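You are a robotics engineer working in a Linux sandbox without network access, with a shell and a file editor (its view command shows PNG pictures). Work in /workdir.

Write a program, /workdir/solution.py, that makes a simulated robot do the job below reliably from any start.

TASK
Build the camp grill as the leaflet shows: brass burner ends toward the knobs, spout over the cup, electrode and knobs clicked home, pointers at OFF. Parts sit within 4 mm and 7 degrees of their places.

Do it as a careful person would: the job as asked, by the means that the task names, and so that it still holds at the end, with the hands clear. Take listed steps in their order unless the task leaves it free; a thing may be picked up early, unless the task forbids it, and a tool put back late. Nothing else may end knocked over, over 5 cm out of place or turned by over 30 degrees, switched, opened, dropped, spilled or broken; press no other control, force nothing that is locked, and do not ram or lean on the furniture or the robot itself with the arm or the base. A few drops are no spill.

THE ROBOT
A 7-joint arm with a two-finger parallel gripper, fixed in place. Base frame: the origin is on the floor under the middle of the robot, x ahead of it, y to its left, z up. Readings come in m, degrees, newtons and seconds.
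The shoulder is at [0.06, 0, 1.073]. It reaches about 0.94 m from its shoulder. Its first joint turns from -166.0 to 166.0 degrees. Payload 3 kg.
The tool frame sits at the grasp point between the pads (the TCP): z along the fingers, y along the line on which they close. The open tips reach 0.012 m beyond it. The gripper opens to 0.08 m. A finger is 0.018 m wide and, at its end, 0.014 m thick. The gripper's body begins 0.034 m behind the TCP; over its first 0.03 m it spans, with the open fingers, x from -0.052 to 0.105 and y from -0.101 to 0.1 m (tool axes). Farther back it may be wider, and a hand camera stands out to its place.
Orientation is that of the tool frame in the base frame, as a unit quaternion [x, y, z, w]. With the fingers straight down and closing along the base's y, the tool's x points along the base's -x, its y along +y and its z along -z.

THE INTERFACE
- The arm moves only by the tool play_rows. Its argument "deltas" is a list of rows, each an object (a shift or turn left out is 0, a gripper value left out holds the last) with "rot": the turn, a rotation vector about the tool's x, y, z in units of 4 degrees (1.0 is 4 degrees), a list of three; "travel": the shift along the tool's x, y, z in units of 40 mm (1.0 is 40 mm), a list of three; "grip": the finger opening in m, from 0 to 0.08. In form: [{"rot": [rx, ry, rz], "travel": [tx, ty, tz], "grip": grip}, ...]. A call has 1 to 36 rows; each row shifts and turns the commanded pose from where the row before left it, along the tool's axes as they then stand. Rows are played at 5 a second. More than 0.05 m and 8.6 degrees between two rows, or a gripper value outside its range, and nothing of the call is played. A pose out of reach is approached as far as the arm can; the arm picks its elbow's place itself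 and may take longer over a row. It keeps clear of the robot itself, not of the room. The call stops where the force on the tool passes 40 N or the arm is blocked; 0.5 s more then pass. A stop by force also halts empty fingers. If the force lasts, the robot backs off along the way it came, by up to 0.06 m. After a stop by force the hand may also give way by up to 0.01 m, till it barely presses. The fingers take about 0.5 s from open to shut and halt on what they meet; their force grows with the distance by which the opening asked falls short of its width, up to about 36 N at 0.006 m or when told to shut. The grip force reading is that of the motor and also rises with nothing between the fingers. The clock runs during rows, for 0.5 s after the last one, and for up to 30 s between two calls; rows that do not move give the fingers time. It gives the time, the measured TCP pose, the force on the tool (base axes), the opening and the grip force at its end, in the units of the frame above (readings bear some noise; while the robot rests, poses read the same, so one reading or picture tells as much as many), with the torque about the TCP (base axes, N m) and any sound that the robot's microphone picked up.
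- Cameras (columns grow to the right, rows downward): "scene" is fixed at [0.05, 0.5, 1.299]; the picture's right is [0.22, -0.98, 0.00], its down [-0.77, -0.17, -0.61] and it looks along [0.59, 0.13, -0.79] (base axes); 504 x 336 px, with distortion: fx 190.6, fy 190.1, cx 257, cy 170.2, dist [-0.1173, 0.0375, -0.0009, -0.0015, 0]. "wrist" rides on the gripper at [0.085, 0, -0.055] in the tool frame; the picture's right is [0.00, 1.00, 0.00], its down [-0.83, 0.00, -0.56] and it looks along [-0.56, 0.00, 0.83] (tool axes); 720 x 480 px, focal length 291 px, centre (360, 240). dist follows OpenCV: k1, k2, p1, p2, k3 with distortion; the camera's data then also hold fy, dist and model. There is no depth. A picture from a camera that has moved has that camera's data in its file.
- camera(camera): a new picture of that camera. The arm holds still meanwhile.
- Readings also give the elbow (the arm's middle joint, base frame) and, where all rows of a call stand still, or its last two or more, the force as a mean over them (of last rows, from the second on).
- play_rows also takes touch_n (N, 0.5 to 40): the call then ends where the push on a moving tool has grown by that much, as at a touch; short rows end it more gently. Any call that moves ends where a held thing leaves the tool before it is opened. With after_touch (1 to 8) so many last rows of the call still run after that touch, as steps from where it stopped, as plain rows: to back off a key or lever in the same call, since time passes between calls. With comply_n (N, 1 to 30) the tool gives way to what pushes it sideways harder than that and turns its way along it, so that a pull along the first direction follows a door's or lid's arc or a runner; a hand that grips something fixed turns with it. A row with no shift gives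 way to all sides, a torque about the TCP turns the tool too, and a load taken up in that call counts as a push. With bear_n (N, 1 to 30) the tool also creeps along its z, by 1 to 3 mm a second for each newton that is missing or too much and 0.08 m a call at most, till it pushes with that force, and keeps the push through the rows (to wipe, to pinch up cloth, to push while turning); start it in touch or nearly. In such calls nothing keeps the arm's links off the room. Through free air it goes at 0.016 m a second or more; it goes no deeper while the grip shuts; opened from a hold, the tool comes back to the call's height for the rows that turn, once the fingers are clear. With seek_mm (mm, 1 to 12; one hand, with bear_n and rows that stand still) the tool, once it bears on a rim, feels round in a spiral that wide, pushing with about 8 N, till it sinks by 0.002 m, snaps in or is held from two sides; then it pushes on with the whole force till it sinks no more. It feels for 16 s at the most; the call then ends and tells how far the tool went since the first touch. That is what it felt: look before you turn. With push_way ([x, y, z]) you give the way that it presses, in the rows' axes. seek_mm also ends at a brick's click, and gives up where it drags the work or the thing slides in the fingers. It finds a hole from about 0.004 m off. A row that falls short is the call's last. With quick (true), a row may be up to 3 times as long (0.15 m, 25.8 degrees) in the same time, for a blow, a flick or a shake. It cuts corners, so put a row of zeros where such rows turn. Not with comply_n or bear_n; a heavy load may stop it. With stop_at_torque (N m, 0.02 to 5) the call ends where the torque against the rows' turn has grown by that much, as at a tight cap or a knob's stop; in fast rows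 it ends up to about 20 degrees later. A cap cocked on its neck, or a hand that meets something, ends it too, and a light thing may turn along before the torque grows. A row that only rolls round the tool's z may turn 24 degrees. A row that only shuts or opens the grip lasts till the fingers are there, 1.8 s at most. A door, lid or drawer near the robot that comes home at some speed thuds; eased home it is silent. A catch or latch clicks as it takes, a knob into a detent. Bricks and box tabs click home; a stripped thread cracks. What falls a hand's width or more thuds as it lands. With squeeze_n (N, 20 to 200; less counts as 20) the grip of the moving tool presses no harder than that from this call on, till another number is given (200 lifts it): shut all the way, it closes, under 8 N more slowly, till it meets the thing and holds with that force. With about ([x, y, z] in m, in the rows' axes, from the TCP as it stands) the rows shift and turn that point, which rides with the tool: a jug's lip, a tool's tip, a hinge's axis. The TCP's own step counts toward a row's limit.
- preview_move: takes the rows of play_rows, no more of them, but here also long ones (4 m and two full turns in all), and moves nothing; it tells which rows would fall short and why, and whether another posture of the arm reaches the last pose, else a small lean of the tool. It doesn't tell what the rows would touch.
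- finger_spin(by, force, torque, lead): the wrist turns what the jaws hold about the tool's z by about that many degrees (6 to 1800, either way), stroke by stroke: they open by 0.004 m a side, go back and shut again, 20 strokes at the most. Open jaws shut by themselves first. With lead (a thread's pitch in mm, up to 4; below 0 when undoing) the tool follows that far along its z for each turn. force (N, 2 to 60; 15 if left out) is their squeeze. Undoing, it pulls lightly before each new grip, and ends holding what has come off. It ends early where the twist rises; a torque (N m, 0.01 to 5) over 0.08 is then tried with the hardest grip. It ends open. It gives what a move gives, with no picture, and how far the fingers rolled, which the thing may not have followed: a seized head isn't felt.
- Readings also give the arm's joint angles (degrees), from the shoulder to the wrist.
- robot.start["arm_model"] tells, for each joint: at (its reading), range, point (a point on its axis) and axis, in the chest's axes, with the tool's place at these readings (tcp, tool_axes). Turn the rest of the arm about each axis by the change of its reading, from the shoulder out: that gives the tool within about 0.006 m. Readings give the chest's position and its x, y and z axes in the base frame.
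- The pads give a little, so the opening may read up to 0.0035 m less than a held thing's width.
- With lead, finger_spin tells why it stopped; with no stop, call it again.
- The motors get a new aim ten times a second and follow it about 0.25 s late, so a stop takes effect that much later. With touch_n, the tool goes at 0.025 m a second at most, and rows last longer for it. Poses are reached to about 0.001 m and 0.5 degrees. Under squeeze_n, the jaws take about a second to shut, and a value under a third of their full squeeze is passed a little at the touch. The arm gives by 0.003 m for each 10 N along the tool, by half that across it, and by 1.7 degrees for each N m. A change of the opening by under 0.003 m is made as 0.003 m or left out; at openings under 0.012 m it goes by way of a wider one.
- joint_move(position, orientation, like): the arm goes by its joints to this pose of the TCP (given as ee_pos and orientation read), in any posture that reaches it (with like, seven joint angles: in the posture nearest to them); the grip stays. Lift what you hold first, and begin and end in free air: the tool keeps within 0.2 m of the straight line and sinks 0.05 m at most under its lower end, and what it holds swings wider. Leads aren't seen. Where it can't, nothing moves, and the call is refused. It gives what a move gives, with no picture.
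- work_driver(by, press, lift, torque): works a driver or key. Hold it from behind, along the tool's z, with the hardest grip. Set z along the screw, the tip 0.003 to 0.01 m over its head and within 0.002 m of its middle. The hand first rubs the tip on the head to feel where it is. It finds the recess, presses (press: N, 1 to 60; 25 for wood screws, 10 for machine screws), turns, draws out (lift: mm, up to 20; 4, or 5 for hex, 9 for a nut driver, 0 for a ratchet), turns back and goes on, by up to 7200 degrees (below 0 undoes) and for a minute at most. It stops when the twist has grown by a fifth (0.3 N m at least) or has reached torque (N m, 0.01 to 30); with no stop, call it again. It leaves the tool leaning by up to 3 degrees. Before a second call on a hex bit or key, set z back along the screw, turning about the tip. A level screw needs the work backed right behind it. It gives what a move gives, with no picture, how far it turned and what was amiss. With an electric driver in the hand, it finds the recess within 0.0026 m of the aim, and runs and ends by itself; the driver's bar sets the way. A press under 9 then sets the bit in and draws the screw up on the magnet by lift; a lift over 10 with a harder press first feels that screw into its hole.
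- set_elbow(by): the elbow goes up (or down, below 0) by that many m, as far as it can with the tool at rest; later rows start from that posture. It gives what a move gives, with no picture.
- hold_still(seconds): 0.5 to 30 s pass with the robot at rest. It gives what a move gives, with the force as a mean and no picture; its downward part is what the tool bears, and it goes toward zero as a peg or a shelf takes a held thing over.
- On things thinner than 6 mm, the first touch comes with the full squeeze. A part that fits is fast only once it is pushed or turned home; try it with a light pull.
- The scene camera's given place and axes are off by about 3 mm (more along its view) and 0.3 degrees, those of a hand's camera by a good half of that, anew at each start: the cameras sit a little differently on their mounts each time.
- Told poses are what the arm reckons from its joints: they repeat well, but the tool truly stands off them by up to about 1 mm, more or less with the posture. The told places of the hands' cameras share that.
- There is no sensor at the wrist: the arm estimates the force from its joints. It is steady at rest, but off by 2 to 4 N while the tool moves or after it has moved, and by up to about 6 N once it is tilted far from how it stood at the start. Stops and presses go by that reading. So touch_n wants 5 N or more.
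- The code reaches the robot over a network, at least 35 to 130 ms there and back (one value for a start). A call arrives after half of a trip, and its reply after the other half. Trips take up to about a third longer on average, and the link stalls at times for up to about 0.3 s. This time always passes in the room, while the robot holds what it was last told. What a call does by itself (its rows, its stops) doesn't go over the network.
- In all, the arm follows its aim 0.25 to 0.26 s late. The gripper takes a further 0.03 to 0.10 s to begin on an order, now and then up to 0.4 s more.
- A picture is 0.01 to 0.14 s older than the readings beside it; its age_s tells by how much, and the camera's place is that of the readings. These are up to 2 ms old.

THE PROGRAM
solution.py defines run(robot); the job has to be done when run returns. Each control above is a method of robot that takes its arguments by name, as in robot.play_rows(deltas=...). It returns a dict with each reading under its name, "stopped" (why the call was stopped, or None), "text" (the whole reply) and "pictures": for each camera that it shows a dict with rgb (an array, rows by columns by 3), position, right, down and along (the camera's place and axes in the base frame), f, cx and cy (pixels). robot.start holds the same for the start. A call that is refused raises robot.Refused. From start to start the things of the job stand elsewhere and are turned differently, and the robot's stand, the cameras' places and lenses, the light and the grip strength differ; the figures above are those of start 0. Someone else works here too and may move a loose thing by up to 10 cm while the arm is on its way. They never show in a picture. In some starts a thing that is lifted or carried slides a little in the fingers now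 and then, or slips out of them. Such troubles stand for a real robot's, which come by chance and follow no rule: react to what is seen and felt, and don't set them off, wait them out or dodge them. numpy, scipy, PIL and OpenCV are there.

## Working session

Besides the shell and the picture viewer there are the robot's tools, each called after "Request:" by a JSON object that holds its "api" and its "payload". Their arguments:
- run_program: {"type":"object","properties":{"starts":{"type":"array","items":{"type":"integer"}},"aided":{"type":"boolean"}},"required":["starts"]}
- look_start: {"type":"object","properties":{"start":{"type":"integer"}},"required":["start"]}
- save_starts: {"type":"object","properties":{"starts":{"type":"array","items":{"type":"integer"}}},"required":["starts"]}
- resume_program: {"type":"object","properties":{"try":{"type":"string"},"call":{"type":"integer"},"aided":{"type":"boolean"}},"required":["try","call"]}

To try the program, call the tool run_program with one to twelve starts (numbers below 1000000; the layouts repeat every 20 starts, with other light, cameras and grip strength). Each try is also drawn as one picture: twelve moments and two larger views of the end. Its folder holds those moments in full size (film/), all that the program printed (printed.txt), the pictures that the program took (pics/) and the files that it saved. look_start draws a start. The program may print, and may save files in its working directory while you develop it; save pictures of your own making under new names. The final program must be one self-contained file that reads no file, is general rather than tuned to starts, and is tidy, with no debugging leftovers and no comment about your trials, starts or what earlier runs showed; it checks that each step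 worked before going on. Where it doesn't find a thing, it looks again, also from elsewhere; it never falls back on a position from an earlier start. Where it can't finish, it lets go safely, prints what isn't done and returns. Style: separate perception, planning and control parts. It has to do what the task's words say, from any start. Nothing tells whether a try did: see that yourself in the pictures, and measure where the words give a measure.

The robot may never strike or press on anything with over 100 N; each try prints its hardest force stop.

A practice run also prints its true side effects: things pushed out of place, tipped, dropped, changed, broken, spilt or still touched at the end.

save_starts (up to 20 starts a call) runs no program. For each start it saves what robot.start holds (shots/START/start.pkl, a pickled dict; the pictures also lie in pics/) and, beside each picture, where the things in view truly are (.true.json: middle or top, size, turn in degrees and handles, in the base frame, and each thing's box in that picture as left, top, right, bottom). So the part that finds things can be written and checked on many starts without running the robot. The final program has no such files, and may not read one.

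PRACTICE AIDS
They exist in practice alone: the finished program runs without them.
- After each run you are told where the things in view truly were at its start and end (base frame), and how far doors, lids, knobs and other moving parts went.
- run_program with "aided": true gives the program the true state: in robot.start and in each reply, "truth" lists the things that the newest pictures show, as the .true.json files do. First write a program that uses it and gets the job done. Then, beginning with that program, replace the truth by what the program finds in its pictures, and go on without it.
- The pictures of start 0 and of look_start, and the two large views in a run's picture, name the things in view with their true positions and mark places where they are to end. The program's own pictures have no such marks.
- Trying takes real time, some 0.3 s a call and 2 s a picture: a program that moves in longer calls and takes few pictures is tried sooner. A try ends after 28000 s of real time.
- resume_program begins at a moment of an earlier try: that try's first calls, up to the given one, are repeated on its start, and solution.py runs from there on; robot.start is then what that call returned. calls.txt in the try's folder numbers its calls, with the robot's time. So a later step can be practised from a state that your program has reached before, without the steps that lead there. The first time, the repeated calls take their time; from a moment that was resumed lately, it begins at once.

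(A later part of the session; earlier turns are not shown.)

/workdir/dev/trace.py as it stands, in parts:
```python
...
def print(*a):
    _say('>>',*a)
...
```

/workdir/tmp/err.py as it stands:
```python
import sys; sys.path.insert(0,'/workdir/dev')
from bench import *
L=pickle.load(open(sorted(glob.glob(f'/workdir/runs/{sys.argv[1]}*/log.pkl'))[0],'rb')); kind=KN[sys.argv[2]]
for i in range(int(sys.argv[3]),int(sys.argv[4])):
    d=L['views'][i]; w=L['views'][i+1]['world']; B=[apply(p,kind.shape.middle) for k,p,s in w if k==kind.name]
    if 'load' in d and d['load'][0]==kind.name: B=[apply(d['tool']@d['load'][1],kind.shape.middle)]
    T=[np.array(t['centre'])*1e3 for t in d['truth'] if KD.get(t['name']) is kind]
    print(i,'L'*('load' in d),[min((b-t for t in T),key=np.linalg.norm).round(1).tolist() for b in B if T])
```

```bash
cd /workdir; cat src/75_scout.py; cat src/90_job.py
```

```text
# ----------------------------------------------------------------------------
# Control: travelling and looking
# ----------------------------------------------------------------------------

SHOULDER = np.array([60.0, 0.0, 0.0])
SURVEY_SPOTS = ((12, 400), (12, 570), (45, 570), (78, 570), (78, 400), (45, 400))    # bearing, range
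SURVEY_HEIGHT = 1080.0
SURVEY_TURNS = (-50, 0, 50)     # how the camera is turned in one wide search after the other


def camera_at(position, heading, pitch):
    """The tool pose that has the camera at this position."""
    return shift(*position) @ tool_down(heading, pitch) @ shift(*-NOMINAL_MOUNT[:3, 3])


def bearing(angle):
    return turn(z=angle)[:3, 0]


class NoWay(Trouble):
    """The arm can't get to a pose."""


class Amiss(Trouble):
    """A trouble that calls for a new look at a certain thing."""

    def __init__(self, thing, how="is not where it should be"):
        super().__init__(f"the {thing.kind.name} {how}")
        self.thing = thing
        thing.troubles += 1


class Scout:
    """Takes the tool and its load through free air, and keeps the world up to date."""

    def __init__(self, arm, world, planner):
        self.arm, self.world, self.planner = arm, world, planner
        self.load, self.hold = None, None       # the held thing and its pose in the tool frame
        self.grip = None                        # how it was taken
        self.wide_searches = 0

    def body(self):
        return self.planner.body(self.arm.opening, self.load and (self.load.kind.shape, self.hold))

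    def travel(self, goal):
        """Goes to the goal; an empty arm that has wound itself up is first unwound high over the table."""
        if abs(self.arm.joints[2]) > 75 and not self.load:
            self._go(camera_at(SHOULDER + 500 * bearing(45) + 1220 * UP, 45, 0))
            with suppress(self.arm.robot.Refused):
                self.arm.take_usual_posture()
        self._go(goal)

    def _go(self, goal):
        arm = self.arm
        if max(gap(arm.pose, goal)) < 4:
            return
        for route in self.planner.routes(arm.pose, arm.joints, goal, self.body(), self.planner.relief()):
            if arm.can_follow([*route, goal]):
                if not arm.take_route(route, goal) or gap(arm.pose, goal)[0] > 10:
                    raise Trouble("the arm was stopped on its way")
                if abs(arm.joints[2]) > 20:
                    arm.raise_elbow()
                return
        raise NoWay("the arm found no way")

    def look(self):
        """A picture; it also tells how a load now sits in the fingers, save the plate, which shows too little."""
        view = self.arm.look()
        if self.load and not self.grip.tilt:
            self.load.support, hold = find_in_hand(view, self.load.kind.shape, self.hold)
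            self.hold = hold if self.load.support > 0.3 else self.hold
        if self.load:
            view.riders.append((self.load.kind.shape, self.hold))
        return view

    def survey(self, turned=0):
        """Pictures of the whole table from above."""
        views = []
        for angle, distance in SURVEY_SPOTS:
            pose = camera_at(SHOULDER + distance * bearing(angle) + SURVEY_HEIGHT * UP, angle + turned, -15)
            if self.world.all(FIREBOX):
                self.travel(pose)
            elif not self.arm.move(pose, 35):
                raise Trouble("the arm was stopped on its way")
            views.append(self.look())
        return views

    def get_bearings(self):
        """Finds all things for the first time, and the camera's true place with the firebox's help."""
        arm, world = self.arm, self.world
        arm.set_fingers(80)
        arm.move(raised(arm.pose, max(0, 1050 - arm.pose[2, 3])))
        views = self.survey()
        table = [SHOULDER + distance * bearing(angle) + TABLE_TOP * UP
                 for angle, distance in grid_of(np.arange(5, 85, 1.5), np.arange(400, 750, 15))]
        arm.lens.white = table_white(views, np.array(table))
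        world.find_furnishings(views)
        if not world.all(FIREBOX):
            raise Trouble("the firebox was not found")
        firebox = world.one(FIREBOX)
        close = []
        for heading in (215, 135, 45, -45):
            self.travel(camera_at(firebox.middle - 70 * bearing(heading) + 215 * UP, heading, -12))
            close.append(self.look())
        firebox.pose = calibrate([views[2], views[5], *close], FIREBOX.shape, firebox.pose)
        for thing in world.things:
            if thing is not firebox:
                world.settle(thing, views)
        world.find_parts(views)
        for tray in world.all(PLATE_TRAY) + world.all(BURNER_TRAY):
            if world.missing():
                close = self.look_round(tray.middle, 260, (-50, 50))
                world.find_parts([*close, *views])
                kinds = [kind for kind in world.missing() if PACKED_IN.get(kind) is tray.kind]
                self.search(kinds, close, tray.middle, 170, FOUND)

    def look_from(self, point, distance, ways):
        """Pictures of a point; ways are the tool's headings and pitches."""
        views = []
        for heading, pitch in ways:
            pose = self.planner.viewpoint(point, distance, heading, pitch, self.body())
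            if pose is not None:
                with suppress(NoWay):
                    self.travel(pose)
                    views.append(self.look())
        return views or [self.look()]

    def look_round(self, point, distance, turns):
        """Pictures of a point from nearly above, with the camera turned by these angles from facing outward."""
        outward = np.degrees(np.arctan2(point[1], point[0] - SHOULDER[0]))
        return self.look_from(point, distance, [(outward + angle, -12) for angle in turns])

    def look_closely(self, shape, pose):
        """Pictures of a thing from above and slantwise from both its sides."""
        middle = apply(pose, shape.middle)
        sideways = [(yaw_of(pose) + 90 * side, 12) for side in SIDES]
        return self.look_round(middle, 140, (0,)) + self.look_from(middle, 150, sideways)

    def confirm(self, thing, views):
        if not self.world.refit(thing, views) or self.world.is_gone(thing, views[-1]):
            raise Amiss(thing)

    def follow(self, host):
        """Checks that a thing is where it was, and looks for it if it is not; tells whether it was."""
        views = [self.look()]
        if not self.world.in_view(host, views) or self.world.refit(host, views):
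            return True
        self.arm.move(raised(self.arm.pose, 60))
        if host.kind.grips or not self.world.find_moved(host, [*views, self.look()]):
            raise Amiss(host)
        return False

    def take_stock(self, views):
        """Checks all that the views show, and looks closer at what seems amiss; tells which kinds went missing.

        A part that is gone is forgotten, and one that is off its seat is loose again.
        """
        world, gone = self.world, []
        for thing in sorted(world.things, key=lambda thing: bool(thing.kind.grips)):
            noted, close = thing.pose, views
            if not world.in_view(thing, views) or world.as_noted(thing, views):
                continue
            if not thing.kind.grips:
                world.find_moved(thing, views)
                continue
            if thing.seat is not None:
                thing.pose = noted
                close = self.look_round(thing.middle, 150, (-45, 45))
                world.refresh(world.one(FIREBOX), close)
            if not world.refit(thing, close):
                world.things.remove(thing)
                gone.append(thing.kind)
            elif not world.sits_well(thing):
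                thing.seat = None
        return [kind for kind in ORDER if kind in gone]

    def search(self, kinds, views, centre, half_width, needed):
        """Looks for missing parts in the views, and at the likeliest finds from close by."""
        world = self.world
        for kind in kinds:
            finds = []
            for quality, pose in world.strays(kind, views, centre, half_width, 4):
                if kind in world.missing() and quality > WORTH_A_LOOK:
                    close = self.look_closely(kind.shape, pose)
                    finds += world.strays(kind, [*close, *views], apply(pose, kind.shape.middle), 45, 1, [pose])
                    world.add(kind, finds, SURELY_FOUND)
            world.add(kind, sorted(finds, key=merit, reverse=True), needed)

    def track_down(self, point):
        """Brings the world up to date round a point, and over the whole table if a part is still missing.

        What has fallen is looked for first, since it may hide other things.
        """
        world = self.world
        views = self.look_round(point, 220, (0, -75, 75))
        self.search(world.missing(), views, point, 170, FOUND)
        self.search(self.take_stock(views), views, point, 170, FOUND)
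        if world.missing():
            self.wide_searches += 1
            views = self.survey(SURVEY_TURNS[self.wide_searches % len(SURVEY_TURNS)])
            self.take_stock(views)
            world.find_furnishings(views)
            world.find_parts(views, SURELY_FOUND)
            self.search(world.missing(), views, *WORK_AREA, FOUND)
# ----------------------------------------------------------------------------
# The job
# ----------------------------------------------------------------------------

MOST_MOVES, MOST_TROUBLES, MOST_WIDE_SEARCHES = 36, 14, 5


class Job:
    def __init__(self, robot):
        self.arm, self.world = Arm(robot), World()
        self.planner = Planner(self.arm.kinematics, self.world)
        self.scout = Scout(self.arm, self.world, self.planner)
        self.handler = Handler(self.scout)
        self.failures = (Trouble, robot.Refused, ValueError, IndexError)
        self.moves = 0

    def next_part(self, kind):
        """The least troublesome loose part of the kind: one that lies in the grill's way, or else the easiest."""
        loose, on_grill = self.world.loose(kind), self.world.lying_on(self.world.one(FIREBOX))
        if not loose:
            raise Trouble(f"no {kind.name} was found")
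        return min(loose, key=lambda thing: (thing.troubles // 2, thing not in on_grill,
                                             cost_of(self.planner.seating(thing))))

    def advance(self, thing):
        """Takes a part to its seat or to a stopover, or clears the way to it."""
        hindrance = None
        if not is_roomy(self.planner.seating(thing)):
            self.scout.take_stock(self.scout.look_round(thing.middle, 160, (-45, 45)))
            if thing not in self.world.things:
                raise Amiss(thing)
            hindrance = self.planner.hindrance(thing)
        if hindrance:
            self.move(hindrance, self.planner.setting_down)
        else:
            self.move(thing, self.planner.best_plan)

    def move(self, thing, planning):
        """Takes a part to where the planning says, and checks the outcome."""
        world = self.world
        self.moves += 1
        place = self.handler.take(thing, planning)
        self.handler.put(place)
        views = [self.scout.look()]
        world.refresh(world.base_of(place.host), views)
        if thing.kind.aside:
            self.scout.travel(self.planner.standoff(self.arm.pose, 30, thing.kind.aside))
            views.append(self.scout.look())
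        thing.seat = place.seat
        world.filled.add((thing.kind, place.seat))
        if not world.as_noted(thing, views, () if place.seat is None else thing.kind.jams):
            raise Amiss(thing)
        if thing.kind is PLATE:
            self.inspect()
        print(f"{thing.kind.name} {'set down on the way' if thing.seat is None else 'in place'}")

    def empty_hand(self):
        if self.scout.load:
            self.handler.put_back()
        else:
            self.handler.withdraw(self.arm.opening + 4)

    def recover(self, trouble):
        """Empties the hand, gets clear and finds out anew how things stand."""
        under_hand = np.array([*self.arm.pose[:2, 3], TABLE_TOP + 20])
        point = trouble.thing.middle if isinstance(trouble, Amiss) else under_hand
        self.empty_hand()
        self.scout.track_down(point)

    def undone(self):
        return [kind for kind in ORDER if self.world.free_seats(kind)]

    def is_lost(self, kind):
        return not self.world.loose(kind) and self.scout.wide_searches >= MOST_WIDE_SEARCHES

    def inspect(self):
        """Looks the grill over from three sides; parts that don't sit right are loose again."""
        self.scout.take_stock(self.scout.look_round(self.world.one(FIREBOX).middle, 230, (-70, 70, 0)))

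    def build(self):
        """Works through the leaflet's steps; tells whether all are done."""
        trouble = None
        for _ in range(MOST_TROUBLES):
            try:
                if not self.world.all(FIREBOX):
                    self.scout.get_bearings()
                elif trouble:
                    self.recover(trouble)
                while self.undone():
                    if self.moves == MOST_MOVES or self.is_lost(self.undone()[0]):
                        return False
                    self.advance(self.next_part(self.undone()[0]))
                self.inspect()
                if self.undone():
                    raise Trouble(f"the {self.undone()[0].name} is out of place")
                return True
            except self.failures as error:
                print(error)
                trouble = error
                if isinstance(error, Dropped):
                    self.scout.load = None
        return False

    def give_up(self):
        """Sets down what is held and takes the hand away."""
        try:
            if self.world.all(FIREBOX):
                self.empty_hand()
        except self.failures as error:
            print(error)
        print("not done:", ", ".join(kind.name for kind in self.undone()) or "the last check")


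def run(robot):
    job = Job(robot)
    if job.build():
        print("the grill is built")
    else:
        job.give_up()
```

```bash
cd /workdir/dev; export OMP_NUM_THREADS=1; python3 ../tmp/err.py 052_start239 "grease cup" 56 66 2>&1 | tail -20; python3 mv.py 3 0.7 052_start239:59 052_start239:60 052_start239:61 052_start239:64 052_start239:65 052_start239:70 2>&1 | tail -3
```

```text
56 L [[-26.3, -15.2, -0.1]]
57 L [[-26.3, -15.2, -0.1]]
58 L [[-26.3, -15.2, -0.1]]
59  [[-26.3, -15.2, -0.1]]
60  [[-24.8, -29.3, -0.1]]
61  [[-24.8, -29.4, 0.2]]
62  [[-24.8, -29.4, 0.2]]
63  [[-24.8, -29.4, 0.2]]
64  [[-25.1, -29.1, 0.1]]
65  [[-23.7, -30.7, 0.1]]
```

View /workdir/tmp/a.png

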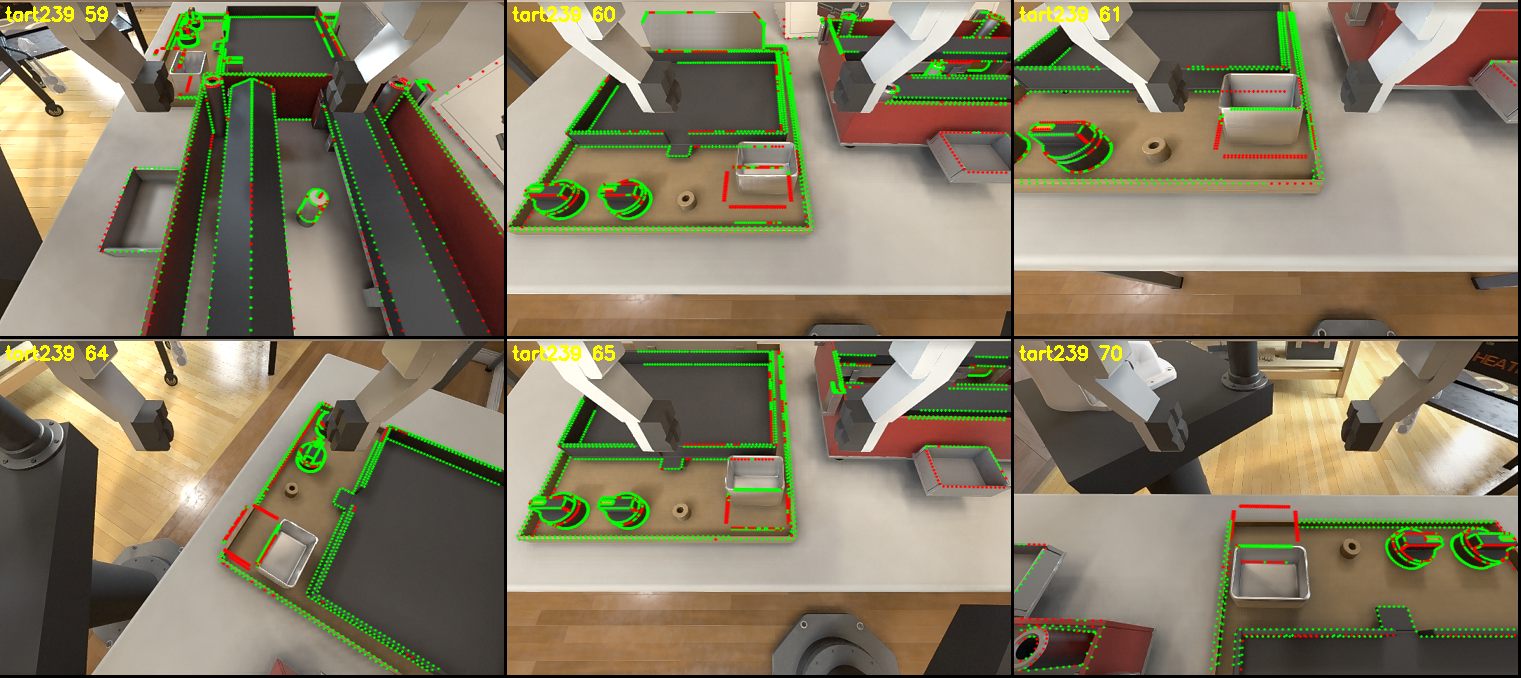

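```bash
cd /workdir; cat > tmp/sup.py <<'E'
import re,glob,collections,numpy as np
d=collections.defaultdict(list)
for f in sorted(glob.glob('runs/05[12]_start*/trace.txt')+glob.glob('runs/04[03]_start*/trace.txt')):
    L=open(f).read().split('\n')
    for i,l in enumerate(L[:-1]):
        m=re.match(r'\[(\d+)\|v(\d+)\] refit ([a-z ]+) (\d\.\d+)',l)
        if m and L[i+1].split('] ',1)[-1].startswith('plan '+m.group(3)):
            d[m.group(3)].append((float(m.group(4)),f[5:17],m.group(2)))
for k,v in d.items():
    a=np.array([x[0] for x in v]); print(k,len(a),np.round(np.percentile(a,[0,2,5,25,50]),2),[x for x in sorted(v) if x[0]<0.58][:12])
E
python3 tmp/sup.py; cat src/80_hands.py
```

```text
electrode 249 [0.66 0.69 0.71 0.77 0.81] []
burner 202 [0.7  0.76 0.78 0.81 0.82] []
flame shield 364 [0.46 0.67 0.73 0.84 0.87] [(0.46, '051_start227', '51'), (0.54, '051_start227', '50')]
grease cup 102 [0.38 0.46 0.58 0.87 0.9 ] [(0.38, '052_start239', '60'), (0.4, '052_start239', '74'), (0.46, '052_start239', '61'), (0.53, '052_start239', '66'), (0.57, '040_start208', '45')]
knob 184 [0.6  0.67 0.68 0.73 0.75] []
cooking plate 92 [0.64 0.65 0.66 0.73 0.77] []
long wind guard 107 [0.39 0.68 0.69 0.78 0.83] [(0.39, '052_start238', '115')]
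short wind guard 184 [0.47 0.69 0.74 0.79 0.84] [(0.47, '043_start217', '94')]
# ----------------------------------------------------------------------------
# Control: taking, sliding and putting
# ----------------------------------------------------------------------------

GIVE = 0.3      # how far the arm gives along the tool, in mm for each N


class Handler:
    """Takes parts and puts them down."""

    def __init__(self, scout):
        self.scout = scout
        self.arm, self.world, self.planner = scout.arm, scout.world, scout.planner

    def sink(self, goal, heights, touch=7, way=UP):
        """Comes down in stages, each of which takes out the error left; tells how far short a touch stopped it."""
        for height in heights:
            left = (self.arm.pose - goal)[:3, 3] @ way - height
            if left > -2 and not self.arm.move(shift(*height * way) @ goal, np.clip(left / 6, 1.2, 5), touch_n=touch):
                break
        return (self.arm.pose - goal)[:3, 3] @ way

    def rise(self, goal, way=UP):
        """Eases off along way, and goes on to the goal."""
        clear = shift(*15 * way) @ self.arm.pose
        self.arm.play(self.arm.rows([clear], 4) + self.arm.rows([goal], 12, clear))

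    def withdraw(self, opening):
        """Lets go with the fingers at this opening, and opens them fully once they are clear."""
        self.arm.set_fingers(opening)
        self.rise(self.planner.standoff(self.arm.pose, 60), way_out(self.arm.pose))
        self.arm.set_fingers(80)

    def tool_for(self, pose):
        return pose @ inverse(self.scout.hold)

    def guide(self, poses, step, touch):
        """Takes the held part through the poses."""
        self.arm.play(self.arm.rows([self.tool_for(pose) for pose in poses], step), touch_n=touch)

    def tilt_over(self, pose):
        return tilt_of(inverse(pose) @ self.arm.pose @ self.scout.hold)

    def swing(self, pose, share):
        """Tips the held plate about its far pins to this share of the grip's tilt; other parts stay as they are."""
        tilt = left_to_tip(pose, self.scout.grip.tilt)
        if abs(tilt) > 2:
            shares = np.linspace(min(self.tilt_over(pose) / abs(tilt), 1), share, 9)
            self.guide([raised(pose @ tipped(share * tilt), 1.5 + 2 * share) for share in shares], 15, 14)

    def aim_at(self, thing, planning):
        """Looks at the thing from ever closer; ends just above it, with the plan for it."""
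        views, plan = [], None
        for distance, aside in ((100, thing.kind.aside), (35, 0), (35, 0), (35, 0)):
            plan = planning(thing) or plan
            if plan is None:
                raise Amiss(thing, "can't be gripped where it lies")
            pose = self.planner.standoff(thing.pose @ plan.grip.tool, distance, aside)
            if len(views) > 1 and max(gap(self.arm.pose, pose)) < 8:
                break
            self.scout.travel(pose)
            if len(views) < 3:
                views.append(self.scout.look())
                self.scout.confirm(thing, views)
        return plan

    def slide(self, thing, plan):
        """Draws the thing along the plan's way with the fingertips resting on it."""
        arm, press = self.arm, thing.pose @ plan.grip.tool
        arm.set_fingers(plan.opening)
        if abs(self.sink(press, (12, 4, -5), 5)) < 3.5:
            offset = arm.pose[2, 3] - press[2, 3]
            way = [raised(thing.pose @ step @ plan.grip.tool, offset) for step in plan.way[1:]]
            arm.play(arm.rows(way, 6), bear_n=6, push_way=(-press[2, :3]).tolist())
            thing.pose = raised(arm.pose, -offset) @ inverse(plan.grip.tool)
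        self.withdraw(plan.opening)

    def close_on(self, thing, plan):
        """Brings the fingers round the thing and shuts them."""
        arm, goal = self.arm, thing.pose @ plan.grip.tool
        way = way_out(goal)
        thing.missed += (plan.grip,)
        arm.set_fingers(plan.opening)
        self.sink(goal, (14, 6), way=way)
        unloaded, heights = arm.force @ way, (-4,) if plan.grip.bottoms else (0, 0)
        short = self.sink(goal, heights, 6, way)
        if short > 2:
            raise Amiss(thing, "has something in the fingers' way")
        if arm.force @ way - unloaded > 2 or plan.grip.tilt:
            arm.move(shift(*(0.8 if arm.stopped else 0.8 + short - heights[-1]) * way) @ arm.pose)
        arm.set_fingers(0, squeeze_n=thing.kind.squeeze)
        arm.rest()
        if not -4 - plan.grip.doubt < arm.opening - plan.grip.result.width < 2.5 + plan.grip.doubt / 2:
            raise Amiss(thing, "did not come between the fingers")
        thing.missed = ()

    def take(self, thing, planning):
        """Picks the thing up as the planning says; tells where it is to go."""
        arm, scout = self.arm, self.scout
        for _ in range(3):
            plan = self.aim_at(thing, planning)
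            if plan.way is None:
                break
            self.slide(thing, plan)
        else:
            raise Amiss(thing, "did not slide free")
        self.close_on(thing, plan)
        error = (inverse(arm.pose) @ thing.pose - inverse(plan.grip.tool))[:3, 3] * (1, 0, 1)
        scout.load, scout.grip = thing, plan.grip.result
        scout.hold = shift(*error) @ inverse(scout.grip.tool)
        thing.pose = arm.pose @ scout.hold
        self.world.things.remove(thing)
        self.swing(thing.pose, 1)
        self.rise(raised(arm.pose, 30))
        scout.look()
        return plan.place

    def hover(self, place):
        """The tool pose that has the held part over the place, clear of the host and the parts in it."""
        host = self.world.base_of(place.host)
        top = max(apply(thing.pose, thing.kind.shape.hull)[:, 2].max() for thing in [host, *self.world.seated_in(host)])
        bottom = apply(place.pose, self.scout.load.kind.shape.hull)[:, 2].min()
        return raised(self.tool_for(hanging(place.pose, self.scout.grip)), max(place.entry + 30, top + 15 - bottom))

    def put(self, place):
        """Brings the held part to the place and lets go of it there."""
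        scout, kind = self.scout, self.scout.load.kind
        host, to_seat = self.world.base_of(place.host), place.seat is not None
        if len(place.swing):
            return self.lay_over(place)
        for aside in (0, 0, 1.2, -1.2, 0):
            scout.travel(self.hover(place))
            if not scout.follow(host):
                continue
            scout.travel(self.hover(place))
            self.sink(self.tool_for(hanging(place.pose, scout.grip)), (place.entry + 18, place.entry + 10))
            if scout.grip.tilt:
                return self.lay_plate(place.pose)
            self.world.refresh(host, [scout.look()])
            aim = place.pose @ shift(y=aside * bool(place.entry))
            self.guide([aim @ pose for pose in kind.way_in if to_seat], 1.5, 12)
            if self.lower(self.tool_for(aim), place.entry, kind.push * to_seat) and self.is_level(place):
                return self.release(self.arm.pose @ scout.hold)
            self.rise(raised(self.arm.pose, place.entry + 15))
        raise Trouble(f"the {kind.name} did not go in")

    def lay_over(self, place):
        """Sets a hanging part on its end and lays it down, while it pivots in the fingers."""
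        first, *others = [place.pose @ pose for pose in place.swing]
        self.scout.travel(raised(first, 40))
        self.sink(first, (15, 0))
        self.arm.play(self.arm.rows(others, 10), touch_n=25)
        self.release(place.pose)

    def lay_plate(self, pose):
        """Swings the plate down and lets go of it; if it then isn't home, it is taken anew from there."""
        self.swing(pose, 0)
        if self.tilt_over(pose) > 8:
            self.swing(pose, 1)
            self.rise(raised(self.arm.pose, 30))
            raise Trouble("the cooking plate met something on its way down")
        if not self.arm.stopped:
            self.sink(self.tool_for(pose), (-4,))
        self.release(pose)

    def lower(self, goal, entry, push):
        """Lowers the part into its guides, feeling round if it meets a rim; tells whether it is home."""
        arm, clicks = self.arm, self.arm.clicks
        if not entry:
            return self.sink(goal, (6, 2, -6), 5) < 10
        down = (-goal[2, :3]).tolist()
        if self.sink(goal, (entry + 5, entry + 1, 3, -5)) > max(entry - 3, 3.5):
            arm.play([{}] * 8, bear_n=push or 8, seek_mm=3, push_way=down)
        if push and arm.clicks == clicks:
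            arm.play([{}] * 8, bear_n=push, push_way=down)
            arm.move(raised(arm.pose, GIVE * push))
        return -4 < arm.pose[2, 3] - goal[2, 3] < max(3, entry / 3) and (not push or arm.clicks > clicks)

    def is_level(self, place):
        """Whether a held guard is down at both ends; on one channel's rim it pivots in the fingers and would fall."""
        if place.seat is None or not self.scout.load.kind.way_in:
            return True
        self.scout.look()
        return self.tilt_over(place.pose) < 4

    def put_back(self):
        """Sets the held part down where it came from, or right here if there is no way back."""
        arm, pose, grip = self.arm, self.scout.load.pose, self.scout.grip
        try:
            self.scout.travel(raised(self.tool_for(hanging(pose, grip)), 35))
        except NoWay:
            goal = raised(arm.pose, -self.planner.relief().room(arm.pose, self.scout.body(), 0)[0, 0])
        else:
            if grip.tilt:
                return self.lay_plate(pose)
            goal = self.tool_for(pose)
        self.sink(goal, (12, 4, -8))
        self.release(arm.pose @ self.scout.hold)

    def release(self, pose):
        """Lets go of the held part, which then should be at this pose."""
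        thing, self.scout.load = self.scout.load, None
        thing.pose = pose
        self.world.things.append(thing)
        self.withdraw(max(self.scout.grip.width, self.arm.opening) + RELEASE_GAP + 1.5)
```

```bash
cd /workdir; grep -n -i -A200 "plan long wind guard" runs/052_start238/trace.txt | cut -c1-200 | grep -v "\] q \[" | grep -v "refit \(firebox\|plate tray\|burner tray\|leaflet\|knob\|grease\|cooking\|short\)" | head -110
```

```text
206:[397|v69] plan long wind guard ('0.4 o16.8 w2.8', array([ 0.,  0., 61.]), 'h136', 'p12', None, ('firebox', 0, 0))
207-[401|v70] refit long wind guard 0.93 [-0.1  1.   0.1  0.   0.  -1. ] z743.8
208:[401|v70] plan long wind guard ('0.4 o16.8 w2.8', array([ 0.,  0., 61.]), 'h135', 'p12', None, ('firebox', 0, 0))
209-[405|v71] refit long wind guard 0.83 [-0.3  0.1  0.   0.   0.  -0. ] z743.8
210:[405|v71] plan long wind guard ('0.4 o16.8 w2.8', array([ 0.,  0., 61.]), 'h135', 'p12', None, ('firebox', 0, 0))
211-[408|v71] sink 6 err [0.2 0.5 6.8] [-0.2 -0.3  0.1] F [ 0.6 -0.5 -0.9] None
212-[410|v71] sink 0 err [ 0.7  0.2 -0.2] [ 0.1 -0.2 -0.1] F [-0.3  1.2 -0.3] None
213-[412|v71] closed o2.2 F [-0.4  1.  -0.1]
214-[415|v72] hold 0.62 [ 2.9  0.  13.2 -0.  -0.  -0. ] o1.8 F [ 0.2  1.  -0.5]
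215-[419|v73] hold 0.59 [ 1.4 -0.1  4.8  0.  -1.8  0.2] o1.3 F [ 0.3  0.8 -0.6]
217-[421|v73] sink 32 err [-0.4 -0.7 32.4] [ 0.1 -0.1 -0.2] F [ 0.  -0.6 -1.1] None
218-[423|v74] hold 0.68 [ 0.  -0.1 -0.6  0.  -0.2  0.1] o1.3 F [ 0.  -0.7 -1.1]
220-[424|v74] guide [-0.6  0.2 -0.2 -0.2 -0.  -0.1] F [ 0.8 -1.5 -0.9] None
221-[426|v74] sink -5 err [0.1 0.5 1. ] [0.3 0.1 0.2] F [ 2.5 -0.4  0.7] stopped in row 4: the force on
222-[426|v74] lower True short 1.0 clicks 3
223-[428|v75] hold 0.71 [-0.9  0.1  7.3 -0.1 -4.3 -0.3] o1.3 F [ 2.3 -0.4  0.5]
224-[434|v76] hold 0.82 [ 0.1  0.  -0.4  0.  -0.1  0.1] o1.5 F [ 1.7  0.2 -1.5]
226-[436|v76] sink 32 err [ 0.3 -0.  33. ] [-0.   0.3  0.4] F [ 0.9  0.9 -0.4] None
227-[438|v77] hold 0.82 [ 0. -0. -0.  0.  0.  0.] o1.5 F [ 0.9  0.7 -0.4]
229-[439|v77] guide [-0.6  0.9  0.9  0.3  0.   0.1] F [0.  1.2 0.7] None
230-[441|v77] sink -5 err [-0.2  0.4 -4.8] [ 0.3 -0.2 -0.1] F [0.1 0.3 2. ] None
231-[441|v77] lower False short -4.8 clicks 3
232-[446|v78] hold 0.60 [-0.1  0.  -0.4 -0.  -0.1  0.1] o1.3 F [ 0.2  0.5 -2.1]
234-[448|v78] sink 32 err [ 0.5  0.2 32.1] [0.  0.1 0. ] F [ 0.5 -0.6 -0.7] None
235-[450|v79] hold 0.55 [-0.1 -0.  -0.5 -0.  -0.1  0. ] o1.3 F [ 0.5 -0.4 -0.7]
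237-[451|v79] guide [-0.5  0.   0.5 -0.2  0.3 -0.1] F [0.8 0.5 0. ] None
238-[453|v79] sink -5 err [-0.2  0.4 -5.2] [ 0.2  0.2 -0.3] F [0.7 0.3 0.5] None
239-[453|v79] lower False short -5.2 clicks 3
240-[459|v80] hold 0.61 [ 0.7 -0.1  0.8 -0.   0.2 -0. ] o1.3 F [ 0.7 -0.3 -1.5]
242-[461|v80] sink 32 err [-0.1  0.6 32.4] [-0.2  0.2  0.3] F [ 0.6 -0.1 -1.2] None
243-[463|v81] hold 0.54 [-0.2  0.  -0.6 -0.  -0.1  0. ] o1.3 F [ 0.6 -0.2 -1. ]
245-[464|v81] guide [ 0.4 -0.7  0.6 -0.1 -0.1  0.2] F [ 0.1  0.1 -1. ] None
246-[466|v81] sink -5 err [ 0.5  0.1 -4.4] [-0.1 -0.1 -0.2] F [ 0.2  0.  -0.4] None
247-[466|v81] lower False short -4.4 clicks 3
248-[472|v82] hold 0.56 [-0.1  0.  -0.4 -0.  -0.1  0. ] o1.3 F [ 0.1  0.7 -1.1]
250-[474|v82] sink 32 err [-0.2 -0.4 31.9] [ 0.  -0.1 -0.1] F [ 0.5  0.5 -1.3] None
251-[476|v83] hold 0.53 [-0.  -0.  -0.1 -0.   0.   0. ] o1.3 F [ 0.6  0.5 -1.2]
253-[477|v83] guide [-1.  -0.1  0.7 -0.4 -0.  -0. ] F [ 1.  -0.4 -0.4] None
254-[479|v83] sink -5 err [-0.2  0.3 -4.4] [ 0.1 -0.2 -0.1] F [2.2 0.  0.8] None
255-[479|v83] lower False short -4.4 clicks 3
256-[480|v83] >> the long wind guard did not go in
257-[480|v83] RECOVER the long wind guard did not go in long wind guard [545.2 196.8 915.6] None
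258-[482|v83] >> a part slipped from the fingers
259-[482|v83] RECOVER a part slipped from the fingers None [448.7 390.7 940.6] stopped in row 14: the held thing left the tool; the commanded pose is now the measured one
260-[498|v86] stray long wind guard [('0.88', array([469.4, 297.1, 827.5]), '-129 89'), ('0.53', array([467.9, 299.5, 842.3]), '-129 115'), ('0.40', array([529.2, 492. , 772.9]), '-55 135')] TRUE [([0
261-[510|v89] stray long wind guard [('0.87', array([469.5, 297.2, 827.4]), '-129 90')] TRUE [([0.469, 0.297, 0.827], -129.0, 90), ([0.765, 0.199, 0.778], -45.0, 0), ([0.767, 0.145, 0.778], -45.0, 0)]
267-[510|v89] refit long wind guard 0.90 [ 0.1 -0.   0.  -0.   0.  -0. ] z827.3
275-[518|v91] refit long wind guard 0.93 [-0.2 -0.4 -0.1 -0.  -0.  -0. ] z826.9
276:[518|v91] plan long wind guard ('7.2 o82.0 w68.0', array([ 0. , 12.4, 34. ]), 'h51', 'p0', None, ('firebox', None, 90))
277-[518|v91] hindrance None
278:[518|v91] plan long wind guard ('7.2 o82.0 w68.0', array([ 0. , 12.4, 34. ]), 'h51', 'p0', None, ('firebox', None, 90))
279-[522|v92] refit long wind guard 0.97 [-0.1 -0.1 -0.2 -0.  -0.   0. ] z826.8
280:[522|v92] plan long wind guard ('7.1 o77.0 w68.0', array([ 0. , 12.4, 34. ]), 'h51', 'p0', None, ('firebox', None, 90))
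281-[526|v93] refit long wind guard 0.94 [-0.1  0.  -0.  -0.   0.  -0. ] z826.8
282:[526|v93] plan long wind guard ('7.1 o77.0 w68.0', array([ 0. , 12.4, 34. ]), 'h51', 'p0', None, ('firebox', None, 90))
283-[529|v93] sink 6 err [-0.1  0.5  5.4] [-0.  -0.2 -0.1] F [ 2.  -0.7  0.4] None
284-[530|v93] sink -4 err [-0.1  0.6 -0.7] [ 0.3 -0.2  0. ] F [ 1.3 -1.3  1.1] stopped in row 7: the force on
285-[532|v93] closed o67.1 F [ 1.7 -1.5  3.7]
286-[535|v94] hold 0.95 [ 0.3 -0.1 -0.1  0.1  0.2  0. ] o67.1 F [ 0.3 -0.8 -0.8]
287-[539|v95] hold 0.91 [ 0.2  0.  -0.   0.   0.  -0. ] o67.1 F [ 0.9  1.  -0.4]
288-[541|v95] sink 10 err [ 0.5 -1.   9.3] [-0.  -0.2  0.1] F [ 1.4  0.8 -1.5] None
289-[543|v96] hold 0.89 [-0.  0.  0.  0.  0.  0.] o67.1 F [ 1.5  0.8 -1.7]
290-[546|v96] sink -6 err [ 0.4 -0.2  0.5] [ 0.  -0.2  0.1] F [0.4 1.  0. ] stopped in row 5: the force on
291-[546|v96] lower True short 0.5 clicks 3
292-[555|v98] refit long wind guard 0.88 [-0.5 -0.   0.2  0.  -0.   0. ] z845.2
293-[555|v98] >> long wind guard set down on the way
294:[555|v98] plan long wind guard ('5.8 o86.0 w72.0', array([ 0. , 26. , 44.2]), 'h32', 'p60', None, ('firebox', 0, 0))
295-[559|v99] refit long wind guard 0.96 [ 0.2  0.  -0.2 -0.   0.1 -0. ] z845.2
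296:[559|v99] plan long wind guard ('5.8 o86.0 w72.0', array([ 0. , 26. , 44.2]), 'h32', 'p60', None, ('firebox', 0, 0))
297-[563|v100] refit long wind guard 0.90 [-0.2  0.2 -0.  -0.  -0.   0. ] z845.4
298:[563|v100] plan long wind guard ('5.8 o86.0 w72.0', array([ 0. , 26. , 44.2]), 'h33', 'p60', None, ('firebox', 0, 0))
299-[566|v100] sink 6 err [-3.4  5.   3.3] [ 0.1 -0.2  0.1] F [ 2.1 -0.3 -0.2] None
300-[568|v100] sink 0 err [ 0.3 -0.8  0.2] [-0.3  0.4  0.3] F [ 2.6 -0.7 -0.3] None
301-[570|v100] closed o2.2 F [ 1.7 -1.5  7.8]
302-[573|v101] hold 0.67 [-0.8  0.   6.2 -0.  -6.3  0. ] o2.0 F [ 1.  -0.6 -1. ]
303-[577|v102] hold 0.86 [ 0.1  0.  -0.1 -0.  -0.  -0. ] o2.0 F [ 0.2  0.7 -0.9]
305-[579|v102] sink 32 err [ 0.3  0.2 32.1] [-0.2  0.   0.1] F [-1.2 -1.2 -1.2] None
306-[581|v103] hold 0.90 [-0.  -0.   0.3 -0.   0.1  0. ] o2.0 F [-1.  -1.1 -1.2]
308-[582|v103] guide [ 0.7 -0.2  2.9 -0.1 -0.5 -0.1] F [1.2 1.4 4.6] None
309-[583|v103] sink -5 err [0.6 0.7 7.6] [ 0.2 -0.1 -0. ] F [1.2 1.2 1. ] stopped in row 7: the force on
310-[583|v103] lower False short 7.6 clicks 3
311-[588|v104] hold 0.69 [-0.   0.   0.  -0.   4.7 -0. ] o2.0 F [-0.1  0.5 -0.4]
313-[592|v104] sink 32 err [ 0.4 -0.3 32.4] [ 0.1 -0.3 -0.2] F [ 1.1  1.4 -0.5] None
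314-[594|v105] hold 0.93 [-0.6 -0.  -0.  -0.   0.2  0. ] o2.0 F [ 1.   1.3 -0.5]
316-[595|v105] guide [ 1.1  0.3  1.7  0.1 -0.7  0.3] F [0.6 2.7 4.6] None
317-[596|v105] sink -5 err [-0.1  0.4  7.5] [ 0.   0.4 -0.4] F [-0.7  0.5  0.3] stopped in row 4: the force on
318-[596|v105] lower False short 7.5 clicks 3
319-[601|v106] hold 0.76 [-0.2  0.  -1.4  0.   5.7  0.2] o2.0 F [ 2.   0.  -0.9]
321-[605|v106] sink 32 err [ 0.2  0.3 32.2] [-0.1  0.1 -0. ] F [ 0.4  0.2 -1.8] None
322-[607|v107] hold 0.93 [ 0. -0. -0. -0.  0. -0.] o2.0 F [ 0.4  0.1 -1.8]
324-[608|v107] guide [-0.3  0.9  2.2  0.4 -0.2 -0.1] F [3.4 1.9 8.4] None
325-[610|v107] sink -5 err [ 0.6  0.7 -5.3] [-0.3 -0.1 -0.1] F [6.  4.5 7.9] None
326-[610|v107] lower False short -5.3 clicks 3
327-[615|v108] hold 0.45 [-0.2 -0.1 -0.9  0.  -0.3  0.1] o2.2 F [ 0.6  0.8 -1.4]
329-[619|v108] sink 32 err [-0.4  0.6 31.6] [-0.2  0.1  0. ] F [ 0.8  0.4 -1. ] None
330-[621|v109] hold 0.43 [-0.  -0.1  0.8  0.   0.3  0. ] o2.2 F [ 0.7  0.5 -1. ]
332-[622|v109] guide [ 0.4  0.4 -0.9  0.2  0.1  0.3] F [ 0.9 -0.9 -0.3] None
333-[624|v109] sink -5 err [ 0.4 -0.3 -5.5] [ 0.  -0.1  0. ] F [ 0.8 -0.8 -1.6] None
334-[624|v109] lower False short -5.5 clicks 3
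335-[629|v110] hold 0.46 [ 0.3 -0.1  1.4  0.   0.4  0.1] o2.2 F [ 2.2  0.3 -0.5]
337-[631|v110] sink 32 err [ 0.  -0.2 32.3] [ 0.2 -0.3 -0.3] F [ 1.7 -0.1 -0.7] None
338-[633|v111] hold 0.42 [ 0.2 -0.   0.7  0.   0.2  0. ] o2.2 F [ 1.9  0.1 -0.6]
340-[634|v111] guide [ 0.1 -0.3  0.8  0.2  0.1  0. ] F [ 0.2 -0.1 -0.8] None
341-[636|v111] sink -5 err [-0.1  0.3 -4.5] [-0.2  0.  -0. ] F [ 0.9 -0.9 -1.6] None
342-[636|v111] lower False short -4.5 clicks 3
343-[637|v111] >> the long wind guard did not go in
344-[637|v111] RECOVER the long wind guard did not go in long wind guard [545.1 195.2 900.6] None
345-[643|v111] sink -8 err [-0.3  0.9  3.1] [ 0.4 -0.2  0.2] F [ 2.2 -0.6  2.5] stopped in row 4: the force on
354-[660|v114] refit long wind guard 0.72 [  7.8   1.1  -5.2 -15.1  -8.6  -4.5] z845.7
355:[660|v114] plan long wind guard ('3.1 o16.8 w2.8', array([ 0.,  0., 61.]), 'h24', 'p46', None, ('firebox', 0, 0))
```

```bash
cd /workdir/dev; export OMP_NUM_THREADS=1; cat ../tmp/err.py; python3 ../tmp/err.py 052_start238 "long wind guard" 70 84 2>&1 | tail -20; python3 mv.py 3 0.7 052_start238:72 052_start238:73 052_start238:74 052_start238:75 052_start238:77 052_start238:79 2>&1 | tail -3; cat trace.py | head -80
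```

```text
import sys; sys.path.insert(0,'/workdir/dev')
from bench import *
L=pickle.load(open(sorted(glob.glob(f'/workdir/runs/{sys.argv[1]}*/log.pkl'))[0],'rb')); kind=KN[sys.argv[2]]
for i in range(int(sys.argv[3]),int(sys.argv[4])):
    d=L['views'][i]; w=L['views'][i+1]['world']; B=[apply(p,kind.shape.middle) for k,p,s in w if k==kind.name]
    if 'load' in d and d['load'][0]==kind.name: B=[apply(d['tool']@d['load'][1],kind.shape.middle)]
    T=[np.array(t['centre'])*1e3 for t in d['truth'] if KD.get(t['name']) is kind]
    print(i,'L'*('load' in d),[min((b-t for t in T),key=np.linalg.norm).round(1).tolist() for b in B if T])
70  [[0.6, 0.4, -0.2]]
71  []
72 L [[-0.8, 0.8, -1.7]]
73 L [[1.7, 1.0, -0.0]]
74 L [[1.5, 1.1, 0.9]]
75 L [[5.6, 3.6, -6.8]]
76 L [[4.7, 2.9, -7.1]]
77 L [[4.5, 3.0, -6.5]]
78 L [[9.1, 6.9, -6.1]]
79 L [[9.0, 6.4, -6.4]]
80 L [[9.1, 6.5, -6.9]]
81 L [[9.3, 6.0, -6.1]]
82 L [[9.7, 6.6, -6.4]]
83 L [[9.6, 6.0, -6.2]]
import traceback
_LOG=[]
def _say(*a):
    _LOG.append(f'[{len(_S.calls)}|v{len(_S.views)-1}] '+' '.join(str(x) for x in a))
np.set_printoptions(precision=1,suppress=True,linewidth=200)
def _wrap(cls,name,after=None,before=None):
    f=getattr(cls,name)
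    def g(self,*a,**k):
        b=before(self,*a,**k) if before else None
        r=f(self,*a,**k)
        if after: after(self,r,b,*a,**k)
        return r
    setattr(cls,name,g)
_wrap(World,'refit',before=lambda s,t,*a,**k:t.pose.copy(),after=lambda s,r,b,t,*a,**k:_say('refit',t.kind.name,'%.2f'%t.support,to_twist(inverse(b)@t.pose),'z%.1f'%t.pose[2,3]))
def _look_after(s,r,b):
    _S.views[-1]['world']=[(t.kind.name,t.pose.copy(),t.seat) for t in s.world.things]
    if s.load:
        _S.views[-1]['load']=(s.load.kind.name,s.hold.copy(),b)
        _say('hold','%.2f'%s.load.support,to_twist(s.hold@inverse(b)),'o%.1f'%s.arm.opening,'F',s.arm.force)
_wrap(Scout,'look',before=lambda s:None if s.hold is None else s.hold.copy(),after=_look_after)
_wrap(Handler,'sink',after=lambda s,r,b,goal,h,*a,**k:_say('sink',h[-1],'err',(s.arm.pose-goal)[:3,3],rotation_vector(inverse(goal)@s.arm.pose),'F',s.arm.force,str(s.arm.stopped)[:30]))
_wrap(Handler,'swing',after=lambda s,r,b,p,o:s.scout.grip.tilt and _say('swing',o,s.scout.grip.tilt,to_twist(inverse(p)@s.arm.pose@s.scout.hold),'o%.1f'%s.arm.opening,'F',s.arm.force,str(s.arm.stopped)[:30]))
_wrap(Handler,'guide',after=lambda s,r,b,p,*a:len(p)==5 and _say('guide',to_twist(inverse(p[-1])@s.arm.pose@s.scout.hold),'F',s.arm.force,str(s.arm.stopped)[:30]))
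_wrap(Planner,'best_plan',after=lambda s,r,b,t,*a:len(a)<2 and _say('plan',t.kind.name,r and ('%.1f o%.1f w%.1f'%(r.cost,r.opening,r.grip.width),r.grip.tool[:3,3],'h%.0f'%heading_of(t.pose@r.grip.tool),'p%.0f'%(180-tilt_of(t.pose@r.grip.tool)),r.way and len(r.way),r.place and (r.place.host.kind.name,r.place.seat,round(tilt_of(r.place.pose))))))
_wrap(Planner,'hindrance',after=lambda s,r,b,t:_say('hindrance',r and r.kind.name))
_wrap(Arm,'take_usual_posture',after=lambda s,r,b:_say('unwound',s.joints.round(),s.stopped))
_wrap(Handler,'close_on',after=lambda s,r,b,t,p:_say('closed o%.1f'%s.arm.opening,'F',s.arm.force))
_wrap(Handler,'lower',after=lambda s,r,b,g,*a:_say('lower',r,'short %.1f'%(s.arm.pose[2,3]-g[2,3]),'clicks',s.arm.clicks))
_wrap(Scout,'travel',after=lambda s,r,b,*a:abs(s.arm.joints[2])>25 and _say('q',s.arm.joints.round().astype(int)))
def _truth(kind=None): return [(t['centre'],t['yaw'],t['tilt']) for t in _S.truth or [] if t['name'].split()[-1] in kind.name+' tube'*(kind is BURNER)]
_wrap(World,'strays',after=lambda s,r,b,k,*a:_say('stray',k.name,[('%.2f'%q,apply(p,k.shape.middle),'%.0f %.0f'%(yaw_of(p),tilt_of(p))) for q,p in r[:3]],'TRUE',_truth(k)))
_wrap(World,'find_moved',after=lambda s,r,b,t,*a:_say('moved',t.kind.name,r,t.pose[:3,3]))
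_wrap(Job,'recover',before=lambda s,t:_say('RECOVER',t,s.scout.load and s.scout.load.kind.name,s.arm.pose[:3,3],s.arm.stopped))
def _inst(s,r,b,t,*a):
    if t.seat is not None: _say('seat',t.kind.name,apply(inverse(s.world.seat_pose(t.kind,t.seat)),t.middle)-t.kind.shape.middle)
_wrap(Job,'move',after=_inst)
MOST_TROUBLES=6
_print=print
def print(*a):
    _say('>>',*a)
_run=run
def run(robot):
    global _S
    _S=Spy(robot); t0=time.process_time()
    try: _run(_S)
    except Exception: _say(traceback.format_exc()); _print(traceback.format_exc()[-300:])
    finally:
        _print(' | '.join(l.split('>> ')[1].replace('let go on purpose:','DROP').replace('set down on the way','down').replace('is not where it should be','amiss').replace("can't be gripped where it lies",'NOGRIP').replace('the ','').replace('wind guard','') for l in _LOG if '>> ' in l and 'in place' not in l)[:900])
        _say('cpu %.0f'%(time.process_time()-t0)); open('trace.txt','w').write('\n'.join(_LOG)+'\n'); _S.save()
```

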